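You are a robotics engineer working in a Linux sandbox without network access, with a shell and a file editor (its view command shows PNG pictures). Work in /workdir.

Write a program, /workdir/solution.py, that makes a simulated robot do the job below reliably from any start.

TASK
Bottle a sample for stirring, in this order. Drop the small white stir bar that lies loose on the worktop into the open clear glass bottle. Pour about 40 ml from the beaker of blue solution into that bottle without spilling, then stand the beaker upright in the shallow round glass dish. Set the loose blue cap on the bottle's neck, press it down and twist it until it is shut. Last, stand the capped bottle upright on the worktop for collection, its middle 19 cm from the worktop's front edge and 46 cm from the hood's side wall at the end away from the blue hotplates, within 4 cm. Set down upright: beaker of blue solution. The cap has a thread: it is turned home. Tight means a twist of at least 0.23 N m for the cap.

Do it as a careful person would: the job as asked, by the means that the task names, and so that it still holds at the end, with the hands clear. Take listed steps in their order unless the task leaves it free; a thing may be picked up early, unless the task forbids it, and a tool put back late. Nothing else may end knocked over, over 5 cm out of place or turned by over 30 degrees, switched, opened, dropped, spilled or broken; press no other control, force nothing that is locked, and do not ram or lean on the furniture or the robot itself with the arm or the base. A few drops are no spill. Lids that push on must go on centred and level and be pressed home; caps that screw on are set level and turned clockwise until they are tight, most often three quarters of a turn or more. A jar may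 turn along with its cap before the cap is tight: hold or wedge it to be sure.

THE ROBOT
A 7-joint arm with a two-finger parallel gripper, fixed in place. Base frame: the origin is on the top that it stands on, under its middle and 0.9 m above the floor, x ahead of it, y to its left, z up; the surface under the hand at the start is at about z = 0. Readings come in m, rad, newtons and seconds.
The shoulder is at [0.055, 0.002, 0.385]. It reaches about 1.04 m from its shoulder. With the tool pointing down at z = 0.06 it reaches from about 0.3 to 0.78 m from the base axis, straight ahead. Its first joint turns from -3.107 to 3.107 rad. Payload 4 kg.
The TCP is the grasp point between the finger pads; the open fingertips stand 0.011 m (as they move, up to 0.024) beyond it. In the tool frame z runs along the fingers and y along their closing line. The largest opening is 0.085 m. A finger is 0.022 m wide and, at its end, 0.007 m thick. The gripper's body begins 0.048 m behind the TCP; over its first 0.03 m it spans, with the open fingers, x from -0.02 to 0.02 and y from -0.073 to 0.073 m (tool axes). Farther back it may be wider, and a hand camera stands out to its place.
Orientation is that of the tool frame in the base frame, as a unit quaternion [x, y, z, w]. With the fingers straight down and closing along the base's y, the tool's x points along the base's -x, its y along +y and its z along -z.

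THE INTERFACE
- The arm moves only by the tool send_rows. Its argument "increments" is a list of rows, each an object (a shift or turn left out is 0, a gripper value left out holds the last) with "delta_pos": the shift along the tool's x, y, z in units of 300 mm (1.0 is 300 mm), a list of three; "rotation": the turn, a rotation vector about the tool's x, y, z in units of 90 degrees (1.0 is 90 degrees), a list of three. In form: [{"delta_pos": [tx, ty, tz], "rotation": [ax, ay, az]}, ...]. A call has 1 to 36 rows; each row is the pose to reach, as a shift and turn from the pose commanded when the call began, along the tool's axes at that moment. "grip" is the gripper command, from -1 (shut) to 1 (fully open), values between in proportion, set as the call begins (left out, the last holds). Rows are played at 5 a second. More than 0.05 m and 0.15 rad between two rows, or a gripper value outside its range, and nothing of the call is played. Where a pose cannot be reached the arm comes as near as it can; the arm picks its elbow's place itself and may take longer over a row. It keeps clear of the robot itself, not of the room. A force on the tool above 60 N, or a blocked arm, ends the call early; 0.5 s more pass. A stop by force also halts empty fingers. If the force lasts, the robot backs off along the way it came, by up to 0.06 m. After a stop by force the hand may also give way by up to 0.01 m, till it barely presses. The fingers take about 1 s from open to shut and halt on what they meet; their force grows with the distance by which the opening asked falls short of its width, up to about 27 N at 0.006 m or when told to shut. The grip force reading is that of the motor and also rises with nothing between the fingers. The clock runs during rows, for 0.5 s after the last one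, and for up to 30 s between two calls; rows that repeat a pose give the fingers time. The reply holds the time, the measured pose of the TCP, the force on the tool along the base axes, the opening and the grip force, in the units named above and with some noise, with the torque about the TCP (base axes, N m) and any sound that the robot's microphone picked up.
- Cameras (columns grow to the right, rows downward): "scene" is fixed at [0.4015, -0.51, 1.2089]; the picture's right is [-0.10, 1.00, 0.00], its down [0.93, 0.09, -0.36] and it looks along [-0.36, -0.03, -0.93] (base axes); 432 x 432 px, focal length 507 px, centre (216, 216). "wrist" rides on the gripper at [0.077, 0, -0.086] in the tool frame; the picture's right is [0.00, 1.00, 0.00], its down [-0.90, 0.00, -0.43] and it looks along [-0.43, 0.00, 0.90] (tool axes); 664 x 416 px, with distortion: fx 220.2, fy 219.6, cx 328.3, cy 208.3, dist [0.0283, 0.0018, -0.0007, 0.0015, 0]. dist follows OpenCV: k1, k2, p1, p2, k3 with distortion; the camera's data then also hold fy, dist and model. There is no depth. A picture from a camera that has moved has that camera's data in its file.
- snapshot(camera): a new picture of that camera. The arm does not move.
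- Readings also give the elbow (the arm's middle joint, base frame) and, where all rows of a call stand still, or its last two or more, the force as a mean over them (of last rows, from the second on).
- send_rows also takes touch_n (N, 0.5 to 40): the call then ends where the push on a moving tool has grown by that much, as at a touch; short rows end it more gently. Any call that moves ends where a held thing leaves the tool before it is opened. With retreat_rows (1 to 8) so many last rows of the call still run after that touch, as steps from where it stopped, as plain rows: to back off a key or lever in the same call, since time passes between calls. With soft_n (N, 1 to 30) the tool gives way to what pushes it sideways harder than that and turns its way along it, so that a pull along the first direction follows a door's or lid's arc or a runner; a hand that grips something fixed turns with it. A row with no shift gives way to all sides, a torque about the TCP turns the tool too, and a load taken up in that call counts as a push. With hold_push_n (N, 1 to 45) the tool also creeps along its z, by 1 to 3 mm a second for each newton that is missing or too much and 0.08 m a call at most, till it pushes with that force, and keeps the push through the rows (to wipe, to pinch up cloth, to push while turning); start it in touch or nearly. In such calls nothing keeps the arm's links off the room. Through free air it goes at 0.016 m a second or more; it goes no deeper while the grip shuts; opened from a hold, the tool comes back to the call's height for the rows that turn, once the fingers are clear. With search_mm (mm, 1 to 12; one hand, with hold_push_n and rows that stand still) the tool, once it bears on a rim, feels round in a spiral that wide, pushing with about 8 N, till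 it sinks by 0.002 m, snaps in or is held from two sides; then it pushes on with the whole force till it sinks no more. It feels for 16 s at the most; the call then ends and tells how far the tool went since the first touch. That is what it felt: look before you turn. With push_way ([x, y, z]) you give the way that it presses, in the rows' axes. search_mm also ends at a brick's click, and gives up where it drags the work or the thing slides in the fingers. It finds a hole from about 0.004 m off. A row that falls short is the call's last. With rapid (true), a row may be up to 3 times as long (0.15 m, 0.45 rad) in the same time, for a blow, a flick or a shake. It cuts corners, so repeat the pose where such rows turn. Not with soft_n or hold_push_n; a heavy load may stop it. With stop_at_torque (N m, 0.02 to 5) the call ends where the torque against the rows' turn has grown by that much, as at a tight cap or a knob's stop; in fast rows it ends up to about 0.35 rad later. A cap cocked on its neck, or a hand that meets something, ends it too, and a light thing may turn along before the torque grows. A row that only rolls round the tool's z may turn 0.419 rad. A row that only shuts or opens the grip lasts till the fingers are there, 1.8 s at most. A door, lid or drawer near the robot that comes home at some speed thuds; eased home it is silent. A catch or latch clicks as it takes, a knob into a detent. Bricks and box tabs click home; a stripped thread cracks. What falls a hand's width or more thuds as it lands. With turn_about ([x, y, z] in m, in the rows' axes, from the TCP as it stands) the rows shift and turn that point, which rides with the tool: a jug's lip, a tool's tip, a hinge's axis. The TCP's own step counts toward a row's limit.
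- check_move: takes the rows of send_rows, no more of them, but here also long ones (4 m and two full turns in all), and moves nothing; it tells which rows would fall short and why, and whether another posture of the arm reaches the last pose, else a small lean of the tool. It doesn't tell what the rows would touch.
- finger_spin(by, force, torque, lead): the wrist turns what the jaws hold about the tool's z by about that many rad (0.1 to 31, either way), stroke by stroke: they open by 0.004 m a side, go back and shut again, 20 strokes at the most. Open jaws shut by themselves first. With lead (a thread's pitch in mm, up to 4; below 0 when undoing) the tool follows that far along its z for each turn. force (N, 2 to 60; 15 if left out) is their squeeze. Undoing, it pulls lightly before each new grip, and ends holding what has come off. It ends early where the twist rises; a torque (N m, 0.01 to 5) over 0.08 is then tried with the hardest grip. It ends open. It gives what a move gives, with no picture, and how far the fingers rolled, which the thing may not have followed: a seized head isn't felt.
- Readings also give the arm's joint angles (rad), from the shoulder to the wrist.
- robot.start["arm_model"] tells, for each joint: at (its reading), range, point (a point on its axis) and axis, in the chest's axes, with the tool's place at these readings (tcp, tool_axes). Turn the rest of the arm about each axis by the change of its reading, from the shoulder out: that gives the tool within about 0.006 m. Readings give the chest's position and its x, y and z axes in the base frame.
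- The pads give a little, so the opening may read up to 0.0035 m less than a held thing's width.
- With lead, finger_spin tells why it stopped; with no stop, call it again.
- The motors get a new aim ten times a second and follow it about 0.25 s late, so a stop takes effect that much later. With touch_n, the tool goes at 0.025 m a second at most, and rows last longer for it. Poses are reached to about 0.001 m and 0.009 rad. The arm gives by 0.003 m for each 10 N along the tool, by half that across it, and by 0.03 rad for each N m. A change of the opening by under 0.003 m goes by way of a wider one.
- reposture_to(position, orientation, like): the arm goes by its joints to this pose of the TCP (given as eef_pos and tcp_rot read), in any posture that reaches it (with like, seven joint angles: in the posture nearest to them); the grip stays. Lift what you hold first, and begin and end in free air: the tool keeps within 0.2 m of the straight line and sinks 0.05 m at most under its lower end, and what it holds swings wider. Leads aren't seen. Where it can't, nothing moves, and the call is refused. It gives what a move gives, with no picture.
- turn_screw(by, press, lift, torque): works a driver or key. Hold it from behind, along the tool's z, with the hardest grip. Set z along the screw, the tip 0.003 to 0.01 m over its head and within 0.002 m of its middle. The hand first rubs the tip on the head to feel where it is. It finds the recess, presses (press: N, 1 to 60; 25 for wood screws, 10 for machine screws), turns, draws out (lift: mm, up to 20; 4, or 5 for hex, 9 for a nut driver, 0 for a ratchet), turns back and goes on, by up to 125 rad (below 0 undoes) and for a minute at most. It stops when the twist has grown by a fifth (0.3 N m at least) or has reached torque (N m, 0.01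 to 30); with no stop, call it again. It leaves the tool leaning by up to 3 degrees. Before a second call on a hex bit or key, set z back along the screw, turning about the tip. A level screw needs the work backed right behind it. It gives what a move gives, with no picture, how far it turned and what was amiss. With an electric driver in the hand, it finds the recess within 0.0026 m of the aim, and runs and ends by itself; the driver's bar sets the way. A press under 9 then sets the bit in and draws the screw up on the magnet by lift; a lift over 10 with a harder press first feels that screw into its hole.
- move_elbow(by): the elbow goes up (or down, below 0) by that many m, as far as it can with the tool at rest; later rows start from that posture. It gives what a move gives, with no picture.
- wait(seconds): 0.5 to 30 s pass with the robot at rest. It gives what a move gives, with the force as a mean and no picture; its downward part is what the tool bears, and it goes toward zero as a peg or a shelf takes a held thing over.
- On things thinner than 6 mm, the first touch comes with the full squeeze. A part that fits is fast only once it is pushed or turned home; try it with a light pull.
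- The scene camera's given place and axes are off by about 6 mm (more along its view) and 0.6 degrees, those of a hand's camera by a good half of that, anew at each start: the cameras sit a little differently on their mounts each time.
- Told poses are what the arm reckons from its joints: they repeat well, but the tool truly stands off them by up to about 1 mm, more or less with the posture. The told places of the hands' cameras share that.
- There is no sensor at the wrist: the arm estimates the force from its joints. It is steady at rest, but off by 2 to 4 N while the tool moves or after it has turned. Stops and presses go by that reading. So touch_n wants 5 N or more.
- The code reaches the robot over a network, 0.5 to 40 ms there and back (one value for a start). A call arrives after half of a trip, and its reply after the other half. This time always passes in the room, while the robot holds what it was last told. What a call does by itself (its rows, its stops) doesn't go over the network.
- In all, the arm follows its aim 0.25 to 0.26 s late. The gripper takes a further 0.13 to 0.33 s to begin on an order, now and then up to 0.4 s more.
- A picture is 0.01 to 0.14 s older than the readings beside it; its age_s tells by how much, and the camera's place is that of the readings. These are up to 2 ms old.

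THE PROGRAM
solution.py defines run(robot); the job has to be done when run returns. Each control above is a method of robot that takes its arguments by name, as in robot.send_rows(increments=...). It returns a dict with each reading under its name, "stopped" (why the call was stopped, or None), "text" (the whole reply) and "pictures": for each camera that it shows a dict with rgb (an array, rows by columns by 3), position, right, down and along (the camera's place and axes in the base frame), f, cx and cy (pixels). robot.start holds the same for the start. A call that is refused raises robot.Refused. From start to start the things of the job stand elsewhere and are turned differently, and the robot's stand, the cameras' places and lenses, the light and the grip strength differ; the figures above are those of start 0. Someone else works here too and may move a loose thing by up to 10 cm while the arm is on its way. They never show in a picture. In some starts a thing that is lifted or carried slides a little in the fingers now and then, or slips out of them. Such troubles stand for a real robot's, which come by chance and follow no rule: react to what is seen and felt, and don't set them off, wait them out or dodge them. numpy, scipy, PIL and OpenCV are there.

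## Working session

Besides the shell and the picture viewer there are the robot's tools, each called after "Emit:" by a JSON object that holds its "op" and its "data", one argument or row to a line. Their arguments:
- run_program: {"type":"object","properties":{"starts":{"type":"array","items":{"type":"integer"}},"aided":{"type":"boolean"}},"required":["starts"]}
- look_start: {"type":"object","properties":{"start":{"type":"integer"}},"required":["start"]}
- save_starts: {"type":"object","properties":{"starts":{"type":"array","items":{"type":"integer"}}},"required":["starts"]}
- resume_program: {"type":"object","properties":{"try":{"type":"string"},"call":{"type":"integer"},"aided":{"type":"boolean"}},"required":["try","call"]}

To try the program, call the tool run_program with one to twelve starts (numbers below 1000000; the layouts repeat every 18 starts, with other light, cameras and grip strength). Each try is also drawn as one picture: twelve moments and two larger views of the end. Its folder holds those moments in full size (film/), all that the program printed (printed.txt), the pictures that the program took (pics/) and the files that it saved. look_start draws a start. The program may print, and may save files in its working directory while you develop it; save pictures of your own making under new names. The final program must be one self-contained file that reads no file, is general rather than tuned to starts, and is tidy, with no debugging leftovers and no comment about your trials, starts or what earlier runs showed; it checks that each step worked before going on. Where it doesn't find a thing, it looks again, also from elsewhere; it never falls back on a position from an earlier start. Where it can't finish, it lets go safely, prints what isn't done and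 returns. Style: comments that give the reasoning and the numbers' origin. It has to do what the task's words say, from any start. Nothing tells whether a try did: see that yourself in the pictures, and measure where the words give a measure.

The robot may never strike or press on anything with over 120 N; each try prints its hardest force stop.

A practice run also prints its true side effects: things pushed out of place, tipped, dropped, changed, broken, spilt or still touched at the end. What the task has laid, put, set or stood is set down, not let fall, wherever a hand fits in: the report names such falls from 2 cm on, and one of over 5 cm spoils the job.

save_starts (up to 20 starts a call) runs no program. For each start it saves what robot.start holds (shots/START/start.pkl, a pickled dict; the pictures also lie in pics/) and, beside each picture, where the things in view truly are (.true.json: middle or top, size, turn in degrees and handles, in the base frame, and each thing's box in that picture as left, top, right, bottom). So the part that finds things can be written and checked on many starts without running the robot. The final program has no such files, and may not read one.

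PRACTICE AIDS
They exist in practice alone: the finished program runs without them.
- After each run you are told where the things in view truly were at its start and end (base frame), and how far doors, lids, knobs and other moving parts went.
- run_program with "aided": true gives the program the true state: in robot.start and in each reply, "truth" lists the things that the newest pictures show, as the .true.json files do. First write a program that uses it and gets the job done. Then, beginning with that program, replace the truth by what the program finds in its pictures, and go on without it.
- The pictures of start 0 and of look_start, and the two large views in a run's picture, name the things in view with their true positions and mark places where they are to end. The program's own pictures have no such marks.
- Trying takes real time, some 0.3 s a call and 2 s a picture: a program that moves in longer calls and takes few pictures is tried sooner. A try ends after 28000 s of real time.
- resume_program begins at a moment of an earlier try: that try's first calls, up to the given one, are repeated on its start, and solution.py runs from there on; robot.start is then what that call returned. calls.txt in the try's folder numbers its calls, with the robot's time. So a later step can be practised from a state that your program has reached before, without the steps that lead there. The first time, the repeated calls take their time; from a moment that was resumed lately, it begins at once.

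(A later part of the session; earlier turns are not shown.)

```bash
cd /workdir && cat src/p5_job.py | head -480
```

```text
# ---------------------------------------------------------------- the job

# The dose (ml) and the twist (N m) are the task's. The level reads to about 2 ml, and a top-up
# of under 5 ml would only dribble.
DOSE, LEAST_DOSE, TIGHT = 40, 35, 0.23
# The cap is turned by the fingertips on its top, with nearly the most that hold_push_n gives. At this opening
# the fingers' links stand in line under the push; wider, they fold at the knuckle, and narrower, the tips skid.
TIPS_APART, PUSH = 0.015, 44
# The thread draws the cap down by this much in a turn.
PITCH = 0.004
# An opening that takes the stir bar even by its ends, with 8 mm to spare at each.
PULL_OPENING = BAR_LENGTH + 0.016
ATTEMPTS = 12
AZIMUTHS = rad(np.arange(0, 360, 20))

# One turn of the hand on the cap: how many turns it went, how far it sank meanwhile,
# the twist on the way, and how far the thread has drawn the cap down since it lay loose.
Stroke = namedtuple('Stroke', 'turns sunk twist drawn')


class Job(Worker):
    """The steps of the job, and how far it has come."""

    def __init__(self, robot):
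        super().__init__(robot)
        self.bar_let_go = self.bar_in = self.cap_on = self.cap_tight = self.bottle_still = False
        self.full = self.loose_height = None
        self.poured = 0.0

    def find_things(self, shift):
        """Surveys the worktop, and takes from it how the last step has ended."""
        places, names = self.places, ['beaker', 'dish', 'bottle', 'cap']
        views = self.survey(names + ['bar'] * (not self.bar_in) + ['capped'] * self.cap_on, shift)
        if 'capped' in places:
            names = ['beaker', 'dish', 'capped']
        elif 'bottle' in places and 'cap' in places:
            self.cap_on = False
        # A bar that was let go in the mouth and lies nowhere on the worktop is in the bottle.
        if self.bar_let_go and 'bottle' in places:
            self.bar_in |= 'bar' not in places or apart(places['bar'], places['bottle']) < 0.035
        names += ['bar'] * (not self.bar_in)
        for name in set(places) - set(names):
            del places[name]
        if missing := [name for name in names if name not in places]:
            raise Trouble('not found: ' + ', '.join(missing))
        if self.goal is None:
            self.measure_room(views)

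    # The stir bar

    def bar_grasps(self, _):
        """The fingertips stop 2 mm over the worktop and take the bar by one half, so that the other
        can dip into the mouth. A bar taken a little askew swings into line as they shut."""
        for angle in self.angles['bar'] + np.array([0, np.pi]):
            for skew in (0, -12, 12, -24, 24):
                for lean in (0, -12, 12, -24):
                    azimuth, axes = angle + rad(skew), tool_axes(angle + rad(skew), rad(lean))
                    z = 0.002 + finger_tip(0.01) * np.cos(rad(lean)) + 0.011 * abs(np.sin(rad(lean)))
                    middle = self.places['bar'] + heading(azimuth) * 0.008 * (1 + lean / 24)
                    tool = at(middle - axes[:, 2] * 0.021, z), axes
                    yield self.grasp('bar', tool, azimuth, 0.00015 * abs(skew) + 0.00012 * abs(lean))

    def bar_over_mouth(self, hold, azimuth):
        """The bar points down into the mouth at 60 degrees, with the fingertips 5 mm over the rim."""
        axes = turn(UP * azimuth) @ turn([0, -rad(60), 0])
        pose = holding_at(hold, self.places['bottle'] + 0.0015 * heading(azimuth) - axes[:, 2] * BAR_RADIUS, axes)
        lowest = (pose[1] @ [-0.011, 0, finger_tip(0.022)])[2]
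        return raised(pose, RINGS['bottle'].top + 0.005 - lowest)

    def bar_drops(self, hold):
        for azimuth in AZIMUTHS:
            pose = self.bar_over_mouth(hold, azimuth)
            # Seen from a hand that leans more, the mouth is too flat an ellipse.
            look, over = facing(self.places['bottle'], tool_axes(azimuth, rad(40))), raised(pose, HOVER)
            yield Move([look, over, pose, over], ('bottle',), 0, None, azimuth)

    def bar_pulls(self):
        """Ways for a leaning hand to come in low, pinch the bar with the fingertips' lower corners, and draw it
        9 cm back to where there is room; each with its merit. A bar pinched at a slant may spring out."""
        bar = self.places['bar']
        for azimuth in AZIMUTHS:
            place = bar - 0.09 * heading(azimuth)
            room = min(self.room.loose(place, ('bar',)), self.room.furniture(at(place, 0.09)).min() - 0.03)
            if room < 0.03 or place[0] < self.room.front + 0.08:
                continue
            for lean in rad([20, 35, 50]):
                axes = tool_axes(azimuth, lean)
                pinch = at(bar, 0.002) - axes @ [-0.011, 0, finger_tip(WIDTH['bar'])], axes
                out = shifted(pinch, place - bar + UP * 0.003)
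                poses = [raised(out, HOVER), shifted(out, UP * 0.012), shifted(pinch, UP * 0.015),
                         pinch, out, raised(out, HOVER)]
                margin = 0.006 + self.room.hand(polyline(poses, 0.01), PULL_OPENING, ('bar',))
                if margin >= LEAST_MARGIN:
                    slant = abs(np.sin(2 * (azimuth - self.angles['bar'])))
                    yield min(margin, GOOD_MARGIN) + 0.2 * room - 0.006 * slant - 0.004 * lean, poses

    def draw_out_bar(self):
        """For a bar that lies too close to the stand or the glassware to be taken by one half."""
        for _, poses in sorted(self.bar_pulls(), key=lambda pull: -pull[0]):
            if self.arm.travel(poses[0], polyline(poses)):
                self.arm.grip(PULL_OPENING)
                self.carry(*poses[1:3])
                self.feel_down(poses[3], 10)
                self.arm.grip(0)
                # The hand has to come out from under the stand's plate even if it loses the bar on the way.
                if self.arm.go(*poses[4], step=0.01):
                    self.arm.go(*poses[4], step=0.01)
                self.arm.grip(PULL_OPENING)
                return

    def drop_bar(self):
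        if not self.take('bar', self.bar_grasps, self.bar_drops):
            self.draw_out_bar()
            raise Trouble('the bar could not be taken where it lay')
        self.bar_let_go = False
        self.carry(raised(self.arm.aim, HOVER))
        move = self.bring('bottle', self.bar_drops)
        pose = self.bar_over_mouth(self.hold, move.azimuth)
        self.carry(raised(pose, HOVER), shifted(pose, UP * 0.02))
        if self.feel_down(pose, 10) > 0.003 or not self.has_hold():
            raise Trouble('the bar did not reach the mouth')
        self.arm.grip(0.022)
        self.hold = None
        self.carry(raised(pose, HOVER))
        self.arm.grip(0.085)
        self.bar_let_go = True
        self.bar_in = self.bar_shows_in_bottle(move.azimuth)
        if not self.bar_in:
            raise Trouble('the bar does not show in the bottle')

    def bar_shows_in_bottle(self, azimuth):
        """Looks through the glass from beside the neck, and from other sides if the label is in the way.
        Gleams shift from view to view, the bar does not."""
        bottle, views, found = self.places['bottle'], [], []
        for swing, off in ((0, 0.08), (25, 0.1), (70, 0.09), (110, 0.08), (-25, 0.1), (-70, 0.09), (-110, 0.08)):
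            over = at(bottle - off * heading(azimuth + rad(swing)), 0.325)
            pose = camera_at(over, tool_axes(azimuth, rad(40)))
            if self.is_clear(pose):
                self.carry(pose)
                views.append(self.look())
                found += [s for s in bar_sightings(views[-1], around(bottle, 0.03), 0.07)
                          if apart(s.centre, bottle) < 0.028]
                if agreeing(found, views, 0.005):
                    return any(self.sight(view, 'bottle') for view in views)
        return False

    # The beaker

    def leaning_grasp(self, place, azimuth):
        """Leaning 45 degrees toward the spout, the hand is as far from level before the pour as after it."""
        return at(place, 0.045), tool_axes(azimuth, rad(45))

    def pouring_grasps(self, _):
        spout = self.angles['beaker']
        for skew in (0, -15, 15, -30, 30):
            yield self.grasp('beaker', self.leaning_grasp(self.places['beaker'], spout + rad(skew)), spout,
                             0.00015 * abs(skew))

    def upright_grasps(self, _):
        """With the spout clear of the fingers: from straight above, or leaning where that is out of reach."""
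        spout = self.angles['beaker']
        for skew in rad([0, 180, -25, 25, 155, 205, -50, 50, 130, 230]):
            for lean in (0, 20, 40):
                tool = at(self.places['beaker'], 0.055 - 0.0002 * lean), tool_axes(spout + skew, rad(lean))
                yield self.grasp('beaker', tool, spout, 0.001 * abs(np.sin(skew)) + 0.00003 * lean)

    def pouring_stands(self):
        """Places and spout directions, near the beaker, that leave the leaning hand room and easy reach."""
        start = self.places['beaker']
        for place in self.free_places('beaker', np.array([start[0], np.clip(start[1], 0.55, 0.75)]), 14):
            for i, azimuth in enumerate(rad([120, 150, 90, 60, 180, 30])):
                grasp = self.leaning_grasp(place, azimuth)
                if (place[1] > 0.54 and abs(wrap(azimuth - self.angles['beaker'])) > rad(20)
                        and self.room.hand(line(raised(grasp, HOVER), grasp, 0.05), 0.085, ('beaker',)) > 0.015):
                    yield 0.015 * apart(place, start) + 0.0005 * i, place, azimuth

    def turn_beaker(self):
        """Stands the beaker so that it can be taken for pouring."""
        stands = list(self.pouring_stands())

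        def turnings(hold):
            return [stand_move(hold, place, 0, azimuth, (), cost) for cost, place, azimuth in stands]

        if not self.take('beaker', self.upright_grasps, turnings):
            raise Trouble('there is no clear way to the beaker')
        self.carry(shifted(self.arm.aim, UP * 0.012))
        plan = self.plan(turnings)
        if not plan:
            raise Trouble('there is no free place to turn the beaker')
        self.move_over(plan[0].poses[1])
        self.lower(plan[0].poses[1])
        self.release()
        self.seek('beaker')

    def move_over(self, pose):
        """Carries the load over a pose: 12 mm over the worktop where the way is free, else over everything."""
        low = shifted(pose, UP * 0.012)
        if self.arm.aim[0][2] < low[0][2] + 0.01 and self.is_clear(low):
            self.carry(low, step=0.012)
        else:
            self.carry(raised(self.arm.aim, HOVER), raised(pose, HOVER))

    def pouring(self, hold, azimuth, tilt):
        """The tool pose for a tilt of the beaker. The lip stays 3 mm short of the mouth's middle,
        as low over it as the beaker's wall allows."""
        axes = turn(UP * azimuth) @ turn([0, tilt, 0])
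        height = 0.136 + np.interp(tilt, rad([0, 30, 40, 50, 70]), [0.11, 0.07, 0.024, 0.014, 0.008])
        return holding_at(hold, at(self.places['bottle'], height) - 0.003 * heading(azimuth) - axes @ LIP, axes)

    def pours(self, hold):
        for azimuth in np.r_[AZIMUTHS, AZIMUTHS + rad(10)]:
            poses = [self.pouring(hold, azimuth, tilt) for tilt in rad([0, 30, 45, 74, 45, 30, 0])]
            yield Move([facing(self.places['bottle'], poses[0][1])] + poses, ('bottle',), 0, hold, azimuth)

    def dish_moves(self, hold):
        for move in self.standings(hold, self.places['dish'], 0.003, ('dish',)):
            yield move._replace(poses=[facing(self.places['dish'], move.poses[0][1])] + move.poses)

    def follow_mouth(self):
        """With the beaker just over the bottle, so that it hides part of the rim: whether
        the mouth is where it should be. Its place is refined by what shows."""
        view = self.look()
        mouth = fit_ring(view, self.places['bottle'], RINGS['bottle'], least=0.3)
        if not mouth or mouth.score < 0.5 or apart(mouth.centre, self.places['bottle']) > 0.005:
            return False
        ray = (mouth.centre - view.camera()[0]) @ view.camera()[1]
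        self.places['bottle'] = view.onto(ray[None], UP * RINGS['bottle'].top)[0]
        return True

    def follow_rim(self):
        """Corrects the hold by where the beaker's rim shows; returns the picture, the rim's centre and its bulge."""
        view = self.look()
        view.open[:] = 1
        base, axes = compose(self.arm.pose, self.hold.pose)
        rim, bulge = held_rim(view, base + axes[:, 2] * LIP[2], axes)
        if (np.abs(bulge) < 0.0008).mean() < 0.45:
            raise Trouble("the beaker's rim does not show where the hand should hold it")
        self.hold = Hold('beaker', compose(inverse(self.arm.pose), (rim - axes[:, 2] * LIP[2], axes)))
        return view, rim, bulge

    def gauge(self):
        """Lets the solution settle, and measures how the upright beaker sits in the hand; returns the ml in it."""
        for _ in range(3):
            self.robot.wait(seconds=2)
            view, rim, bulge = self.follow_rim()
            if (surface := held_surface(view, rim)) is not None:
                break
        else:
            raise Trouble('the level in the beaker cannot be read')
        axes = compose(self.arm.pose, self.hold.pose)[1]
        bulge = ndimage.gaussian_filter1d(np.clip(bulge, -0.0005, 0.004), 2, mode='wrap')
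        bulge[np.cos(ROUND) < 0.7] = 0
        peak = np.maximum(bulge - 0.5 * bulge.max(), 0)
        if bulge.max() > 0.001:
            axes = axes @ turn(UP * (peak @ wrap(ROUND)) / peak.sum())
        depth = np.linalg.norm(rim - surface)
        # The line from surface to rim gives the beaker's axis to about half a degree.
        tipped = np.cross(axes[:, 2], (rim - surface) / depth)
        if np.linalg.norm(tipped) > rad(0.7):
            axes = turn(tipped) @ axes
        self.hold = Hold('beaker', compose(inverse(self.arm.pose), (rim - axes[:, 2] * LIP[2], axes)))
        return 1e6 * np.pi * BORE ** 2 * (DEPTH - depth)

    def pour_once(self, end):
        """Tilts the beaker over the bottle as far as end; returns the ml that it holds afterwards."""
        azimuth = self.bring('bottle', self.pours, self.dish_moves).azimuth

        def tilt_through(*tilts):
            self.carry(*[self.pouring(self.hold, azimuth, tilt) for tilt in tilts])

        tilt_through(0)
        volume = self.gauge()
        # Well before the solution reaches the lip, mouth and rim are both close under the camera.
        ready = tilt_that_keeps(volume) - rad(8)
        tilt_through(*np.linspace(0, ready - rad(4), 9)[1:])
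        if self.follow_mouth():
            self.follow_rim()
            tilt_through(ready)
            # A thin stream clings to the spout and dribbles, so the tilt is brisk both ways;
            # 2 s let the solution run down to the lip's level.
            there = np.linspace(ready, end, int(np.ceil((end - ready) / rad(6))) + 1)[1:]
            back = np.linspace(end, ready, int(np.ceil((end - ready) / rad(7.5))) + 1)[1:]
            if self.arm.play([self.pouring(self.hold, azimuth, tilt) for tilt in [*there, *[end] * 10, *back]]):
                tilt_through(ready)
        tilt_through(*np.linspace(ready, 0, 9)[1:])
        return self.gauge()

    def pour(self):
        if not self.take('beaker', self.pouring_grasps, self.pours, self.dish_moves):
            self.turn_beaker()
            if not (self.take('beaker', self.pouring_grasps, self.pours, self.dish_moves)
                    or self.take('beaker', self.pouring_grasps, self.pours)):
                raise Trouble('the beaker cannot be taken for pouring')
        self.carry(raised(self.arm.aim, HOVER))
        volume = self.gauge()
        self.full = self.full or volume
        extra = 0.0
        for _ in range(4):
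            self.poured = self.full - volume
            if self.poured >= LEAST_DOSE:
                return
            end, axis = tilt_that_keeps(self.full - DOSE) + extra, self.hold.pose[1][:, 2]
            before, volume = volume, self.pour_once(end)
            # A short pour tells by how much the beaker lags behind the hand, unless
            # it has turned in the fingers: that is allowed for in the hold already.
            if before - volume > 2 and axis @ self.hold.pose[1][:, 2] > np.cos(rad(1.5)):
                extra = np.clip(end - tilt_that_keeps(volume), 0, rad(4))
        raise Trouble(f'only {self.poured:.0f} ml are poured')

    def beaker_in_dish(self):
        return not self.hold and apart(self.places['beaker'], self.places['dish']) < 0.013

    def stand_beaker(self):
        if not self.hold:
            if not self.take('beaker', self.upright_grasps, self.dish_moves):
                raise Trouble('there is no clear way from the beaker to the dish')
            self.carry(raised(self.arm.aim, HOVER))
        move = self.bring('dish', self.dish_moves)
        self.follow_rim()
        if self.lower(standing(self.hold, self.places['dish'], 0.003, move.azimuth)) > 0.007:
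            # Either it has slid down in the fingers, or it is on the dish's rim, 12 mm over the floor.
            if self.follow_rim()[1][2] > LIP[2] + 0.01:
                self.carry(raised(self.arm.aim, HOVER))
                raise Trouble("the beaker bears on something higher than the dish's floor")
        self.release()
        self.undisturbed('beaker')
        self.undisturbed('dish')
        if not self.beaker_in_dish():
            raise Trouble('the beaker does not stand in the dish')

    # The cap

    def cap_grasps(self, _):
        """The pads cover the cap's whole height. Close to the bottle the hand may lean away from it."""
        for azimuth in rad(np.arange(0, 360, 30)):
            for lean in (0, -10, 10):
                axes = tool_axes(azimuth, rad(lean))
                tool = at(self.places['cap'] - axes[:, 2] * 0.012, 0.026 + 0.0001 * abs(lean)), axes
                yield self.grasp('cap', tool, azimuth, 0.0004 * abs(lean))

    def cap_moves(self, hold):
        """Loose on the neck, the cap's lower edge is 0.12 m high."""
        for move in self.standings(hold, self.places['bottle'], 0.12, ('bottle',)):
            yield move._replace(poses=[facing(self.places['bottle'], move.poses[0][1])] + move.poses)

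    def set_cap(self):
        if not self.take('cap', self.cap_grasps, self.cap_moves):
            raise Trouble('there is no clear way to the cap')
        self.carry(raised(self.arm.aim, HOVER))
        move = self.bring('bottle', self.cap_moves)
        pose = standing(self.hold, self.places['bottle'], 0.12, move.azimuth)
        # A cap that has caught on the rim stops 16 mm high.
        if self.lower(pose) > 0.012:
            self.find_neck(pose)
        self.release()
        del self.places['cap']
        self.places['capped'] = at(self.places.pop('bottle'), LOOSE_TOP)
        self.cap_on, self.cap_tight, self.loose_height, self.capped_top = True, False, None, LOOSE_TOP

    def find_neck(self, pose):
        """The cap has under a millimetre of play. Rubbing it round on the rim would only rock the light bottle,
        so it is lifted and tried again at points of a spiral, each of which covers a radius of 0.7 mm."""
        lag = at(pose[0] - self.arm.pose[0], 0)
        for k in range(24):
            spot = shifted(pose, lag + 0.0007 * np.sqrt(k) * heading(2.4 * k))
            self.carry(shifted(self.arm.aim, UP * 0.006), raised(spot, self.arm.aim[0][2] + 0.006))
            self.arm.play(line(self.arm.aim, spot, 0.002), touch_n=6)
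            if self.arm.pose[0][2] - pose[0][2] < 0.012:
                self.feel_down(spot, 6, 0.012)
                return
        raise Trouble('the cap does not go down over the neck')

    def strokes(self, _):
        """Clockwise turns with the fingertips on the cap's top, as long as the arm has room for."""
        position = at(self.places['capped'], self.capped_top + finger_tip(TIPS_APART))
        for span, cost in ((170, 0), (120, 0.004), (80, 0.008)):
            for azimuth in AZIMUTHS:
                poses = [(position, tool_axes(azimuth - rad(span) * k)) for k in (0, 0.6, 0.8, 1)]
                yield self.grasp('capped', poses[0], azimuth, cost)._replace(
                    poses=[raised(poses[0], HOVER), *poses, raised(poses[-1], HOVER)])

    def press(self, rows, push):
        """Plays rows under a push; False if the call was stopped or the fingers have begun to splay."""
        return not self.arm.play(rows, hold_push_n=push) and self.arm.gap < 1.5 * TIPS_APART

    def stroke(self, poses):
        """Presses the cap down and turns it through the poses, as long as the fingers stay firm.
        Returns the Stroke up to the last pose reached, or None."""
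        arm = self.arm
        arm.grip(TIPS_APART)
        if abs(self.feel_down(poses[0], 8, 0.008)) > 0.006:
            raise Trouble("the fingertips did not meet the cap's top")
        # The push bends the arm outward, which would drag the bottle; so it is built up in
        # three steps, and after each the hand gives way to the side force by 0.8 mm a newton.
        firm, eased = True, np.zeros(3)
        for push in (PUSH / 3, PUSH * 2 / 3, PUSH):
            if firm := firm and self.press([arm.aim] * 8, push):
                give = 0.0008 * at(arm.force, 0)
                eased += give
                firm = self.press([shifted(arm.aim, give)] * 3, push)
        start, reached, twists = arm.pose, arm.pose, []
        if firm and self.loose_height is None:
            self.loose_height = start[0][2]
        for _, axes in poses[1:]:
            if firm := firm and self.press(line(arm.aim, (arm.aim[0], axes)), PUSH):
                reached = arm.pose
                twists.append(arm.reply['torque'][2])
        end = arm.pose[0]
        # Back the way it was loaded. As the fingers spring back, the robot may take that for a lost load and stop.
        arm.go(end - eased + UP * 0.0009 * PUSH, step=0.008)
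        for _ in range(4):
            arm.aim = arm.pose
            if not arm.go(at(end, HOVER)):
                break
        self.places['capped'] = at(end, self.capped_top)
        if not twists:
            return None
        # The torque reading has an offset that changes with the posture; the free hand tells it.
        return Stroke(Rotation.from_matrix(start[1].T @ reached[1]).magnitude() / (2 * np.pi),
                      start[0][2] - reached[0][2], np.mean(twists) - arm.reply['torque'][2],
                      self.loose_height - reached[0][2])

    def tighten(self):
        """One hand cannot hold the bottle too, so the push does: the worktop's friction takes about 0.009 N m
        for each newton, 0.4 N m in all. Gripped from the side, the cap would slide through the pads at half that
        push. The cap is tight when the thread has drawn it down (by three quarters of a turn, less the 1 mm that
        a height may read off) and, over two strokes, it sinks much less than the pitch would have it and turns
        against that friction. The mean of two twists reads true to about 0.1 N m."""
        strokes = []
        for _ in range(14):
            move = self.approach('capped', self.strokes)
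            if not move:
                raise Trouble('there is no room to turn the cap')
            if stroke := self.stroke(move.poses[1:-1]):
                strokes.append(stroke)
                self.capped_top = np.clip(LOOSE_TOP - stroke.drawn, HOME_TOP, LOOSE_TOP)
                mean = Stroke(*np.mean(strokes[-2:], 0))
                self.cap_tight = (len(strokes) > 1 and stroke.drawn > 0.75 * PITCH - 0.001
                                  and mean.sunk < 0.5 * PITCH * mean.turns and mean.twist > TIGHT + 0.1)
                if self.cap_tight:
                    return
        raise Trouble('the cap does not come tight')

    # The bottle

    def deliveries(self, hold):
        """The place asked for; if something stands close by, one 25 mm off it, of the 40 mm allowed."""
        for off, angle in [(0, 0)] + [(0.025, angle) for angle in rad(np.arange(0, 360, 60))]:
            place = self.goal + off * heading(angle)
            for move in self.standings(hold, place, 0, cost=0.3 * off):
                yield move._replace(poses=[shifted(move.poses[1], UP * 0.012), move.poses[1], move.poses[2]])

    def bottle_grasps(self, _):
        """By the cap, with the fingertips level with its lower edge, 15 mm over the bottle's shoulder."""
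        for azimuth in rad(np.arange(0, 360, 30)):
            move = self.grasp('capped', (at(self.places['capped'], 0.144), tool_axes(azimuth)), azimuth, 0)
            yield move._replace(poses=move.poses[:2] + [shifted(move.poses[1], UP * 0.012)])

    def bottle_delivered(self):
        return 'capped' in self.places and apart(self.places['capped'], self.goal) < 0.03

    def deliver(self):
        if not self.take('capped', self.bottle_grasps, self.deliveries):
            raise Trouble('there is no clear way for the bottle')
        self.carry(shifted(self.arm.aim, UP * 0.012))
        plan = self.plan(self.deliveries)
        if not plan:
            raise Trouble('there is no clear way for the bottle')
        self.move_over(plan[0].poses[1])
        self.lower(plan[0].poses[1])
        self.release()
        self.undisturbed('capped')
        if not self.bottle_delivered():
            raise Trouble('the bottle does not stand at its place')

    def contents_rest(self):
        """Whether the bottle's floor looks alike for 6 s. Blurred by 2 mm, grain changes it
        by under a tenth, and a moving bar by a third or more."""
```

```bash
cd /workdir && sed -n 480,540p src/p5_job.py && cat src/p4_hand.py
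```

```text
        by under a tenth, and a moving bar by a third or more."""
        floor, last = grid(*around(self.places['capped'], 0.024), 0.012, 0.001), None
        for _ in range(5):
            view = self.look()
            shade = cv2.GaussianBlur(view.sample(view.grey, floor), (0, 0), 2)
            shade -= np.median(shade)
            if last is not None and np.abs(shade - last).max() > 0.18:
                return False
            last = shade
            self.robot.wait(seconds=1)
        return True

    def steady(self):
        """The bar may keep moving in a bottle that has been set down; a short grip on the bottle stills it."""
        for _ in range(5):
            self.bottle_still = self.contents_rest()
            if self.bottle_still:
                return
            if self.take('capped', self.bottle_grasps):
                self.release()
        raise Trouble('the stir bar keeps moving in the bottle')

    def steps(self):
        """What is left to do, in order."""
        known = all(name in self.places for name in ('beaker', 'dish'))
        steps = [(self.bar_in, 'drop the stir bar into the bottle', self.drop_bar),
                 (self.poured >= LEAST_DOSE, f'pour {DOSE} ml into the bottle', self.pour),
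                 (known and self.beaker_in_dish(), 'stand the beaker in the dish', self.stand_beaker),
                 (self.cap_on, 'set the cap on the bottle', self.set_cap),
                 (self.cap_tight, 'tighten the cap', self.tighten),
                 (self.bottle_delivered(), 'stand the bottle at its place', self.deliver),
                 (self.bottle_still, 'see that bottle and bar are at rest', self.steady)]
        return [(text, step) for done, text, step in steps if not done]


def run(robot):
    job = Job(robot)
    # After any trouble the hand is emptied, and all is found anew, from other places than before.
    for attempt in range(ATTEMPTS + 1):
        try:
            if attempt > 0:
                job.empty_hand()
            if attempt < ATTEMPTS:
                job.find_things(0.03 * heading(2.4 * attempt) * (attempt > 0))
                while steps := job.steps():
                    print(f'Next: {steps[0][0]}.')
                    steps[0][1]()
            break
        except (Trouble, robot.Refused, ValueError) as trouble:  # a fit to a poor picture raises ValueError
            print(f'Trouble: {trouble}.')
            # Blocked twice, the arm is not where the model of the room has it; going on would only ram.
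            if job.arm.blocks > 1:
                break
    left = [text for text, _ in job.steps()]
    print('Not done: ' + '; '.join(left) + '.' if left else f'Done, with {job.poured:.0f} ml poured.')


# ---------------------------------------------------------------- finding, taking and setting down

# At this TCP height the beaker, which hangs 45 mm lower, passes over bottle and flask.
HOVER = 0.215
# The part of the worktop (x from, to; y from, to) that the hand can reach from above.
AREA = (-0.15, 0.27, 0.15, 1.04)

# Camera place, azimuth and lean (degrees) of pictures that show each part of the worktop from three sides or more.
SURVEY = [((0.0, 0.42, 0.35), 90, 15), ((0.13, 0.36, 0.36), 20, 20), ((-0.06, 0.52, 0.34), 30, 20),
          ((0.16, 0.58, 0.36), 40, 20), ((0.0, 0.72, 0.34), 70, 25), ((0.03, 0.8, 0.33), 100, 40),
          ((0.2, 0.76, 0.35), 90, 35), ((0.24, 0.66, 0.37), 130, 30), ((0.1, 0.62, 0.33), 150, 30),
          ((0.25, 0.48, 0.38), 165, 15), ((0.23, 0.3, 0.38), 160, 12), ((0.1, 0.42, 0.33), 180, 25)]

# The opening that each thing gives in the fingers, and the opening to come down over it with.
WIDTH = {'bar': 0.010, 'beaker': 0.055, 'cap': 0.046, 'capped': 0.046}
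OPENING = {'bar': 0.03, 'beaker': 0.085, 'cap': 0.066, 'capped': 0.066}

# A thing in the hand and its pose in the tool frame.
Hold = namedtuple('Hold', 'name pose')
# One way to do a step: its poses, the first and last in free air; the things that it is meant to come
# close to; how much margin (m) it has to gain to be preferred to the usual way; and the hold after it.
Move = namedtuple('Move', 'poses skip cost hold azimuth')


def camera_at(position, axes):
    return np.array(position) - axes @ CAMERA, axes


def facing(point, axes):
    """The pose at hover height that shows a point 14 degrees off the tool's z, just clear of fingers and load."""
    ray = axes @ [-0.24, 0, 0.97]
    return camera_at(point + ray * (HOVER + (axes @ CAMERA)[2] - point[2]) / ray[2], axes)


def holding_at(hold, position, axes):
    """The tool pose that puts the held thing's own frame there."""
    return compose((position, axes), inverse(hold.pose))


def standing(hold, place, floor, azimuth):
    return holding_at(hold, at(place, floor), turn(UP * azimuth))


def stand_move(hold, place, floor, azimuth, skip, cost):
    pose = standing(hold, place, floor, azimuth)
    return Move([raised(pose, HOVER), pose, raised(pose, HOVER)], skip, cost, None, azimuth)


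def load_of(hold):
    return outline(hold.name) @ hold.pose[1].T + hold.pose[0] if hold else NOTHING


class Worker:
    """Keeps track of where the things stand, and picks them up and sets them down."""

    def __init__(self, robot):
        # The hood frame has x toward the hood's back and y along it, from the robot to the job. The stand
        # faces one way or the other; the job lies on the side where the scene camera's axis meets the worktop.
        position, along = (np.array(robot.start['pictures']['scene'][key]) for key in ('position', 'along'))
        side = np.sign(position[1] - along[1] * position[2] / along[2])
        self.robot, self.frame = robot, np.diag([side, side, 1.0])
        self.room = Room(self.frame)
        self.arm = Arm(robot, self.frame, self.room)
        self.places, self.angles = self.room.places, {}
        self.mount = np.zeros(6)
        self.capped_top = LOOSE_TOP
        self.hold = self.taken_from = self.goal = None

    def look(self):
        picture = self.robot.snapshot(camera='wrist')['pictures']['wrist']
        return View(picture, self.frame, self.mount, self.arm.pose, self.arm.gap, load_of(self.hold))

    def sightings(self, view, name, area):
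        """Without those on other glassware, whose rims and gleams can look alike."""
        clutter = self.room.clutter
        return [s for s in sightings(view, name, area, self.capped_top)
                if clutter is None or clutter.query(at(s.centre, 0.015))[0] > 0.004]

    def sight(self, view, name, within=0.006):
        """The sighting of a thing at its known place, or None."""
        place = self.places[name]
        near = [s for s in self.sightings(view, name, around(place, 0.07)) if apart(s.centre, place) < within]
        return max(near, key=lambda s: s.score, default=None)

    def settle(self, name, group):
        """Takes a thing's place, and the way its length or its spout points, from agreeing sightings."""
        weights = np.array([s.score / np.sum((s.centre - s.view.camera()[0]) ** 2) for s in group]) ** 2
        self.places[name] = np.average([s.centre for s in group], 0, weights)
        if name == 'bar':
            self.angles[name] = np.angle(weights @ [np.exp(2j * s.angle) for s in group]) / 2
        if name == 'beaker':
            self.angles[name] = ROUND[np.argmax(weights @ [spout_evidence(s) for s in group])]

    def survey(self, names, shift):
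        """Goes over the worktop with an empty hand and finds the things named; returns the pictures.
        A later round is shifted, so that what a gleam or a finger hid comes into view."""
        self.places.clear()
        self.arm.give_room()
        poses = [camera_at(position + shift, tool_axes(rad(azimuth), rad(lean))) for position, azimuth, lean in SURVEY]
        if all(self.arm.route(pose)[0] < LEAST_MARGIN for pose in poses):
            self.arm.leave_corner()
        views = [self.look() for pose in poses if self.arm.travel(pose)]

        def group(name, area):
            found = [s for view in views for s in self.sightings(view, name, area)]
            return agreeing(found, views, 0.012 if name in RINGS else 0.007)

        rings = [(name, found) for name in names if name in RINGS and (found := group(name, AREA))]
        if len(rings) == len(RINGS):
            calibrate(self.mount, rings)
        areas = {name: around(found[0].centre, 0.075) for name, found in rings}
        for name in names:
            if found := group(name, areas.get(name, AREA)):
                self.settle(name, found)
        return views

    def measure_room(self, views):
        """Finds the edges that the task measures from, and the other things on the worktop."""
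        front = front_edge(views)
        wall = side_wall(views, front) if front else None
        if not wall:
            raise Trouble("the worktop's front edge or the side wall was not seen")
        self.room.front, self.room.wall = front, wall
        self.room.clutter = cKDTree(clutter_points(views, self.places, front))
        # The task's place for the bottle: 19 cm from the edge and 46 cm from the wall.
        self.goal = np.array([front + 0.19, wall - 0.46, 0.0])

    def seek(self, name):
        """Looks for a thing from several places round where it was: it may have been moved by 10 cm."""
        place, views, found, group = self.places[name], [], [], []
        self.carry(raised(self.arm.aim, max(HOVER, self.arm.aim[0][2])))
        for dx, dy in ((0, 0), (0, 1), (1, 0), (0, -1), (-1, 0), (1, 1), (1, -1), (-1, -1), (-1, 1)):
            pose = shifted(facing(place + 0.07 * np.array([dx, dy, 0]), self.arm.aim[1]), UP * 0.02)
            if len(group) < 3 and self.is_clear(pose):
                self.carry(pose)
                views.append(self.look())
                found += self.sightings(views[-1], name, around(place, 0.17))
                group = agreeing(found, views, 0.007)
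        if not group:
            raise Trouble(f'the {name} is not where it was')
        self.settle(name, group)

    def undisturbed(self, target):
        """Looks whether all stands as the plan has it, and refines the target's place. What seems
        gone or shows up elsewhere is sought. False if something has moved."""
        pose, before = self.arm.aim, dict(self.places)
        view = self.look()
        for name, place in before.items():
            found = self.sightings(view, name, around(place, 0.15))
            # Seen at a slant, each millimetre of error in a thing's height shifts it by as much.
            distance = apart(place, view.camera()[0])
            near = [s for s in found if apart(s.centre, place) < 0.006 + 0.03 * distance * (name != target)]
            if near and name == target:
                self.places[name] = max(near, key=lambda s: s.score).centre
            elif not near:
                in_plain_view = (name in ('bottle', 'beaker') and distance < 0.12
                                 and view.sees(circle(place, [0.035])).all())
                if name == target or in_plain_view or any(s.score > 0.75 for s in found):
                    self.seek(name)
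        if any(apart(self.places[name], place) > 0.006 for name, place in before.items()):
            return False
        if self.arm.aim is not pose:
            self.carry(pose)
        return True

    def is_clear(self, pose):
        rows = line(self.arm.aim, pose)
        return min(self.arm.rate(self.arm.q[None], rows)[0][0],
                   self.room.hand(rows, self.arm.gap, (), load_of(self.hold))) >= LEAST_MARGIN

    def plan(self, *stages):
        """Picks one move of each stage so that arm, hand and load keep clear all the way; a stage lists
        its moves for a given hold. An empty hand may begin in any posture, a load goes by straight rows.
        Returns the first move and all rows, or None."""
        arm = self.arm
        best, best_merit = None, -1.0
        # The elbow drifts a little from the forecast; a way planned before the grasp is not given up for that.
        grace = 0.004 if self.hold else 0.0

        def extend(moves, rows, q, margins, hold):
            nonlocal best, best_merit
            cost = sum(move.cost for move in moves)
            if len(moves) == len(stages):
                margin = margins.max() if self.hold else min(margins.max(), arm.route(rows[0], rows[1:])[0])
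                if margin >= LEAST_MARGIN and margin - cost > best_merit:
                    best, best_merit = (moves[0], rows), margin - cost
                return
            for move in sorted(stages[len(moves)](hold), key=lambda m: m.cost):
                needed = max(LEAST_MARGIN, best_merit + cost + move.cost + 0.001)
                if needed > margins.max():
                    return
                name, load = (hold or move.hold).name, load_of(hold)
                way = [move.poses[0]]
                if hold:
                    last = rows[-1] if rows else arm.aim
                    way = polyline([last, raised(last, max(last[0][2], way[0][0][2])), way[0]], 0.04, 0.2)
                own = polyline(move.poses, 0.04, 0.2)
                # Places are known to 2 mm, so the hand needs 6 mm less margin than the arm's rough outline.
                clear = 0.006 + self.room.hand(own, OPENING[name], move.skip + (name,), load)
                if clear < needed or 0.006 + self.room.hand(way, WIDTH[name], (name,), load) < needed:
                    continue
                start = arm.kin.postures(way[0]) if q is None else q
                if len(start):
                    rated, end = arm.rate(start, way + own)
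                    rated = np.minimum(np.minimum(rated + grace, margins), clear)
                    if (good := rated >= needed).any():
                        extend(moves + [move], rows + way + own, end[good], rated[good], move.hold)

        extend([], [], arm.q[None] if self.hold else None, np.array([GOOD_MARGIN]), self.hold)
        return best

    def grasp(self, name, tool, angle, cost):
        """The move that takes a thing with the tool in this pose; its own x then points along angle."""
        hold = Hold(name, compose(inverse(tool), (at(self.places[name], 0), turn(UP * angle))))
        return Move([raised(tool, HOVER), tool, raised(tool, HOVER)], (), cost, hold, angle)

    def has_hold(self):
        """The opening reads up to 3.5 mm short, as the pads give."""
        return self.hold is not None and abs(self.arm.gap - WIDTH[self.hold.name]) < 0.005

    def carry(self, *poses, step=0.02):
        """Goes straight through the poses, and checks that nothing was met and the load is still there."""
        stopped = self.arm.play(polyline((self.arm.aim,) + poses, step, 0.1) + [poses[-1]])
        if stopped:
            raise Trouble(f'the arm was stopped: {stopped}')
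        if self.hold and not self.has_hold():
            raise Trouble(f'the {self.hold.name} has left the fingers')

    def approach(self, name, *stages):
        """Brings the open hand over a thing, by a move of the first stage from which the later stages can follow,
        and returns that move; None if there is no clear way. It looks from above, and again just over the thing."""
        for attempt in range(5):
            plan = self.plan(*stages)
            if not plan:
                return None
            (move, rows), planned = plan, self.places[name]
            if not self.arm.travel(rows[0], rows[1:]):
                raise Trouble(f'there is no safe way over the {name}')
            self.arm.grip(OPENING[name])
            if not self.undisturbed(name):
                continue
            self.carry(shifted(move.poses[1], at(self.places[name] - planned, min(0.06, 0.205 - move.poses[1][0][2]))))
            if sighting := self.sight(self.look(), name):
                self.places[name] = sighting.centre
            elif attempt < 2:
                self.seek(name)
                continue
            return move._replace(poses=[shifted(pose, at(self.places[name] - planned, 0)) for pose in move.poses])
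        raise Trouble(f'the {name} did not stay in one place')

    def take(self, name, *stages):
        """Grips a thing; False if there is no clear way."""
        move = self.approach(name, *stages)
        if not move:
            return False
        if self.feel_down(move.poses[1], 10) > 0.003:
            raise Trouble(f'the fingers met something on the way down to the {name}')
        self.arm.grip(0)
        self.hold, self.taken_from = move.hold, self.places.pop(name)
        if not self.has_hold():
            raise Trouble(f'the fingers shut to {self.arm.gap * 1000:.0f} mm, which is not the {name}')
        return True

    def bring(self, target, *stages):
        """Carries the load to the first pose of a move of the first stage, from where the target is
        in view, and returns that move."""
        for _ in range(4):
            plan = self.plan(*stages) or self.plan(stages[0])
            if not plan:
                raise Trouble(f'there is no clear way to the {target} with the {self.hold.name}')
            self.carry(plan[0].poses[0])
            if self.undisturbed(target):
                return plan[0]
        raise Trouble(f'the {target} did not stay in one place')

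    def feel_down(self, pose, newtons, beyond=0.0):
        """Goes down to a pose, or so far beyond, until the hand bears on something; returns how high over
        the pose that is. The force reading wanders in motion, so an early stop counts only if it repeats."""
        arm, last = self.arm, np.inf
        end = shifted(pose, -UP * beyond)
        for _ in range(6):
            stopped = arm.play(line(arm.aim, end, 0.002 if beyond else 0.005) + [end], touch_n=newtons)
            height = arm.pose[0][2] - pose[0][2]
            if not stopped or height < 0.002 or abs(height - last) < 0.0015:
                break
            last = height
            arm.go(at(pose[0], arm.pose[0][2] + 0.003), pose[1])
        return height

    def lower(self, pose):
        """Brings the load down until it bears; the last 25 mm go by touch, in case it has slid in the fingers."""
        self.carry(raised(pose, max(self.arm.aim[0][2], pose[0][2] + 0.012)))
        self.carry(raised(pose, min(self.arm.aim[0][2], pose[0][2] + 0.025)))
        height = self.feel_down(pose, 6, 0.012)
        if not self.has_hold():
            raise Trouble(f'the {self.hold.name} has left the fingers')
        if height < -0.009:
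            raise Trouble(f'nothing bears the {self.hold.name}')
        return height

    def release(self):
        """Lets go of the load where it stands and rises."""
        name, (position, axes) = self.hold.name, compose(self.arm.pose, self.hold.pose)
        self.arm.grip(OPENING[name])
        self.places[name], self.angles[name] = at(position, self.taken_from[2]), azimuth_of(axes[:, 0])
        self.hold = None
        self.carry(raised(self.arm.aim, HOVER))

    def free_places(self, name, near, count):
        """Places on the flat of the worktop, 5 cm apart and nearest first, with 18 mm of room round the thing."""
        points = grid(self.room.front + 0.1, self.room.front + 0.3, 0.36, self.room.wall - 0.2, 0.01, 0.015)
        points = np.vstack([at(near, 0.01), points.reshape(-1, 3)])
        points = points[self.room.loose(points, (name,)) > BODIES[name][0][0] + 0.018]
        places = []
        for point in sorted(points, key=lambda p: apart(p, near)):
            if all(apart(point, place) > 0.05 for place in places):
                places.append(point)
        return places[:count]

    def standings(self, hold, place, floor, skip=(), cost=0.0):
        """Moves that stand the load on a place from above, turned any way."""
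        for azimuth in rad(np.arange(0, 360, 30)):
            swing = abs(wrap(azimuth - azimuth_of(self.arm.aim[1] @ hold.pose[1][:, 0])))
            yield stand_move(hold, place, floor, azimuth, skip, cost + 0.0005 * swing)

    def empty_hand(self):
        """Stands what is still in the fingers on a free place, and rises."""
        self.arm.aim = self.arm.pose
        if self.has_hold():
            name = self.hold.name
            if compose(self.arm.pose, self.hold.pose)[0][2] > 0.02:
                self.carry(raised(self.arm.aim, HOVER))
                plan = self.plan(lambda hold: [
                    move for i, place in enumerate(self.free_places(name, self.taken_from, 6))
                    for move in self.standings(hold, place, 0, cost=0.001 * i)])
                if not plan:
                    raise Trouble(f'there is no free place for the {name}')
                self.carry(plan[0].poses[0])
                self.lower(plan[0].poses[1])
            else:
                self.feel_down(shifted(self.arm.aim, -UP * compose(self.arm.pose, self.hold.pose)[0][2]), 6, 0.012)
            self.release()
        self.hold = None
        self.carry(raised(self.arm.aim, max(HOVER, self.arm.aim[0][2])))
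        self.arm.grip(0.085)
```

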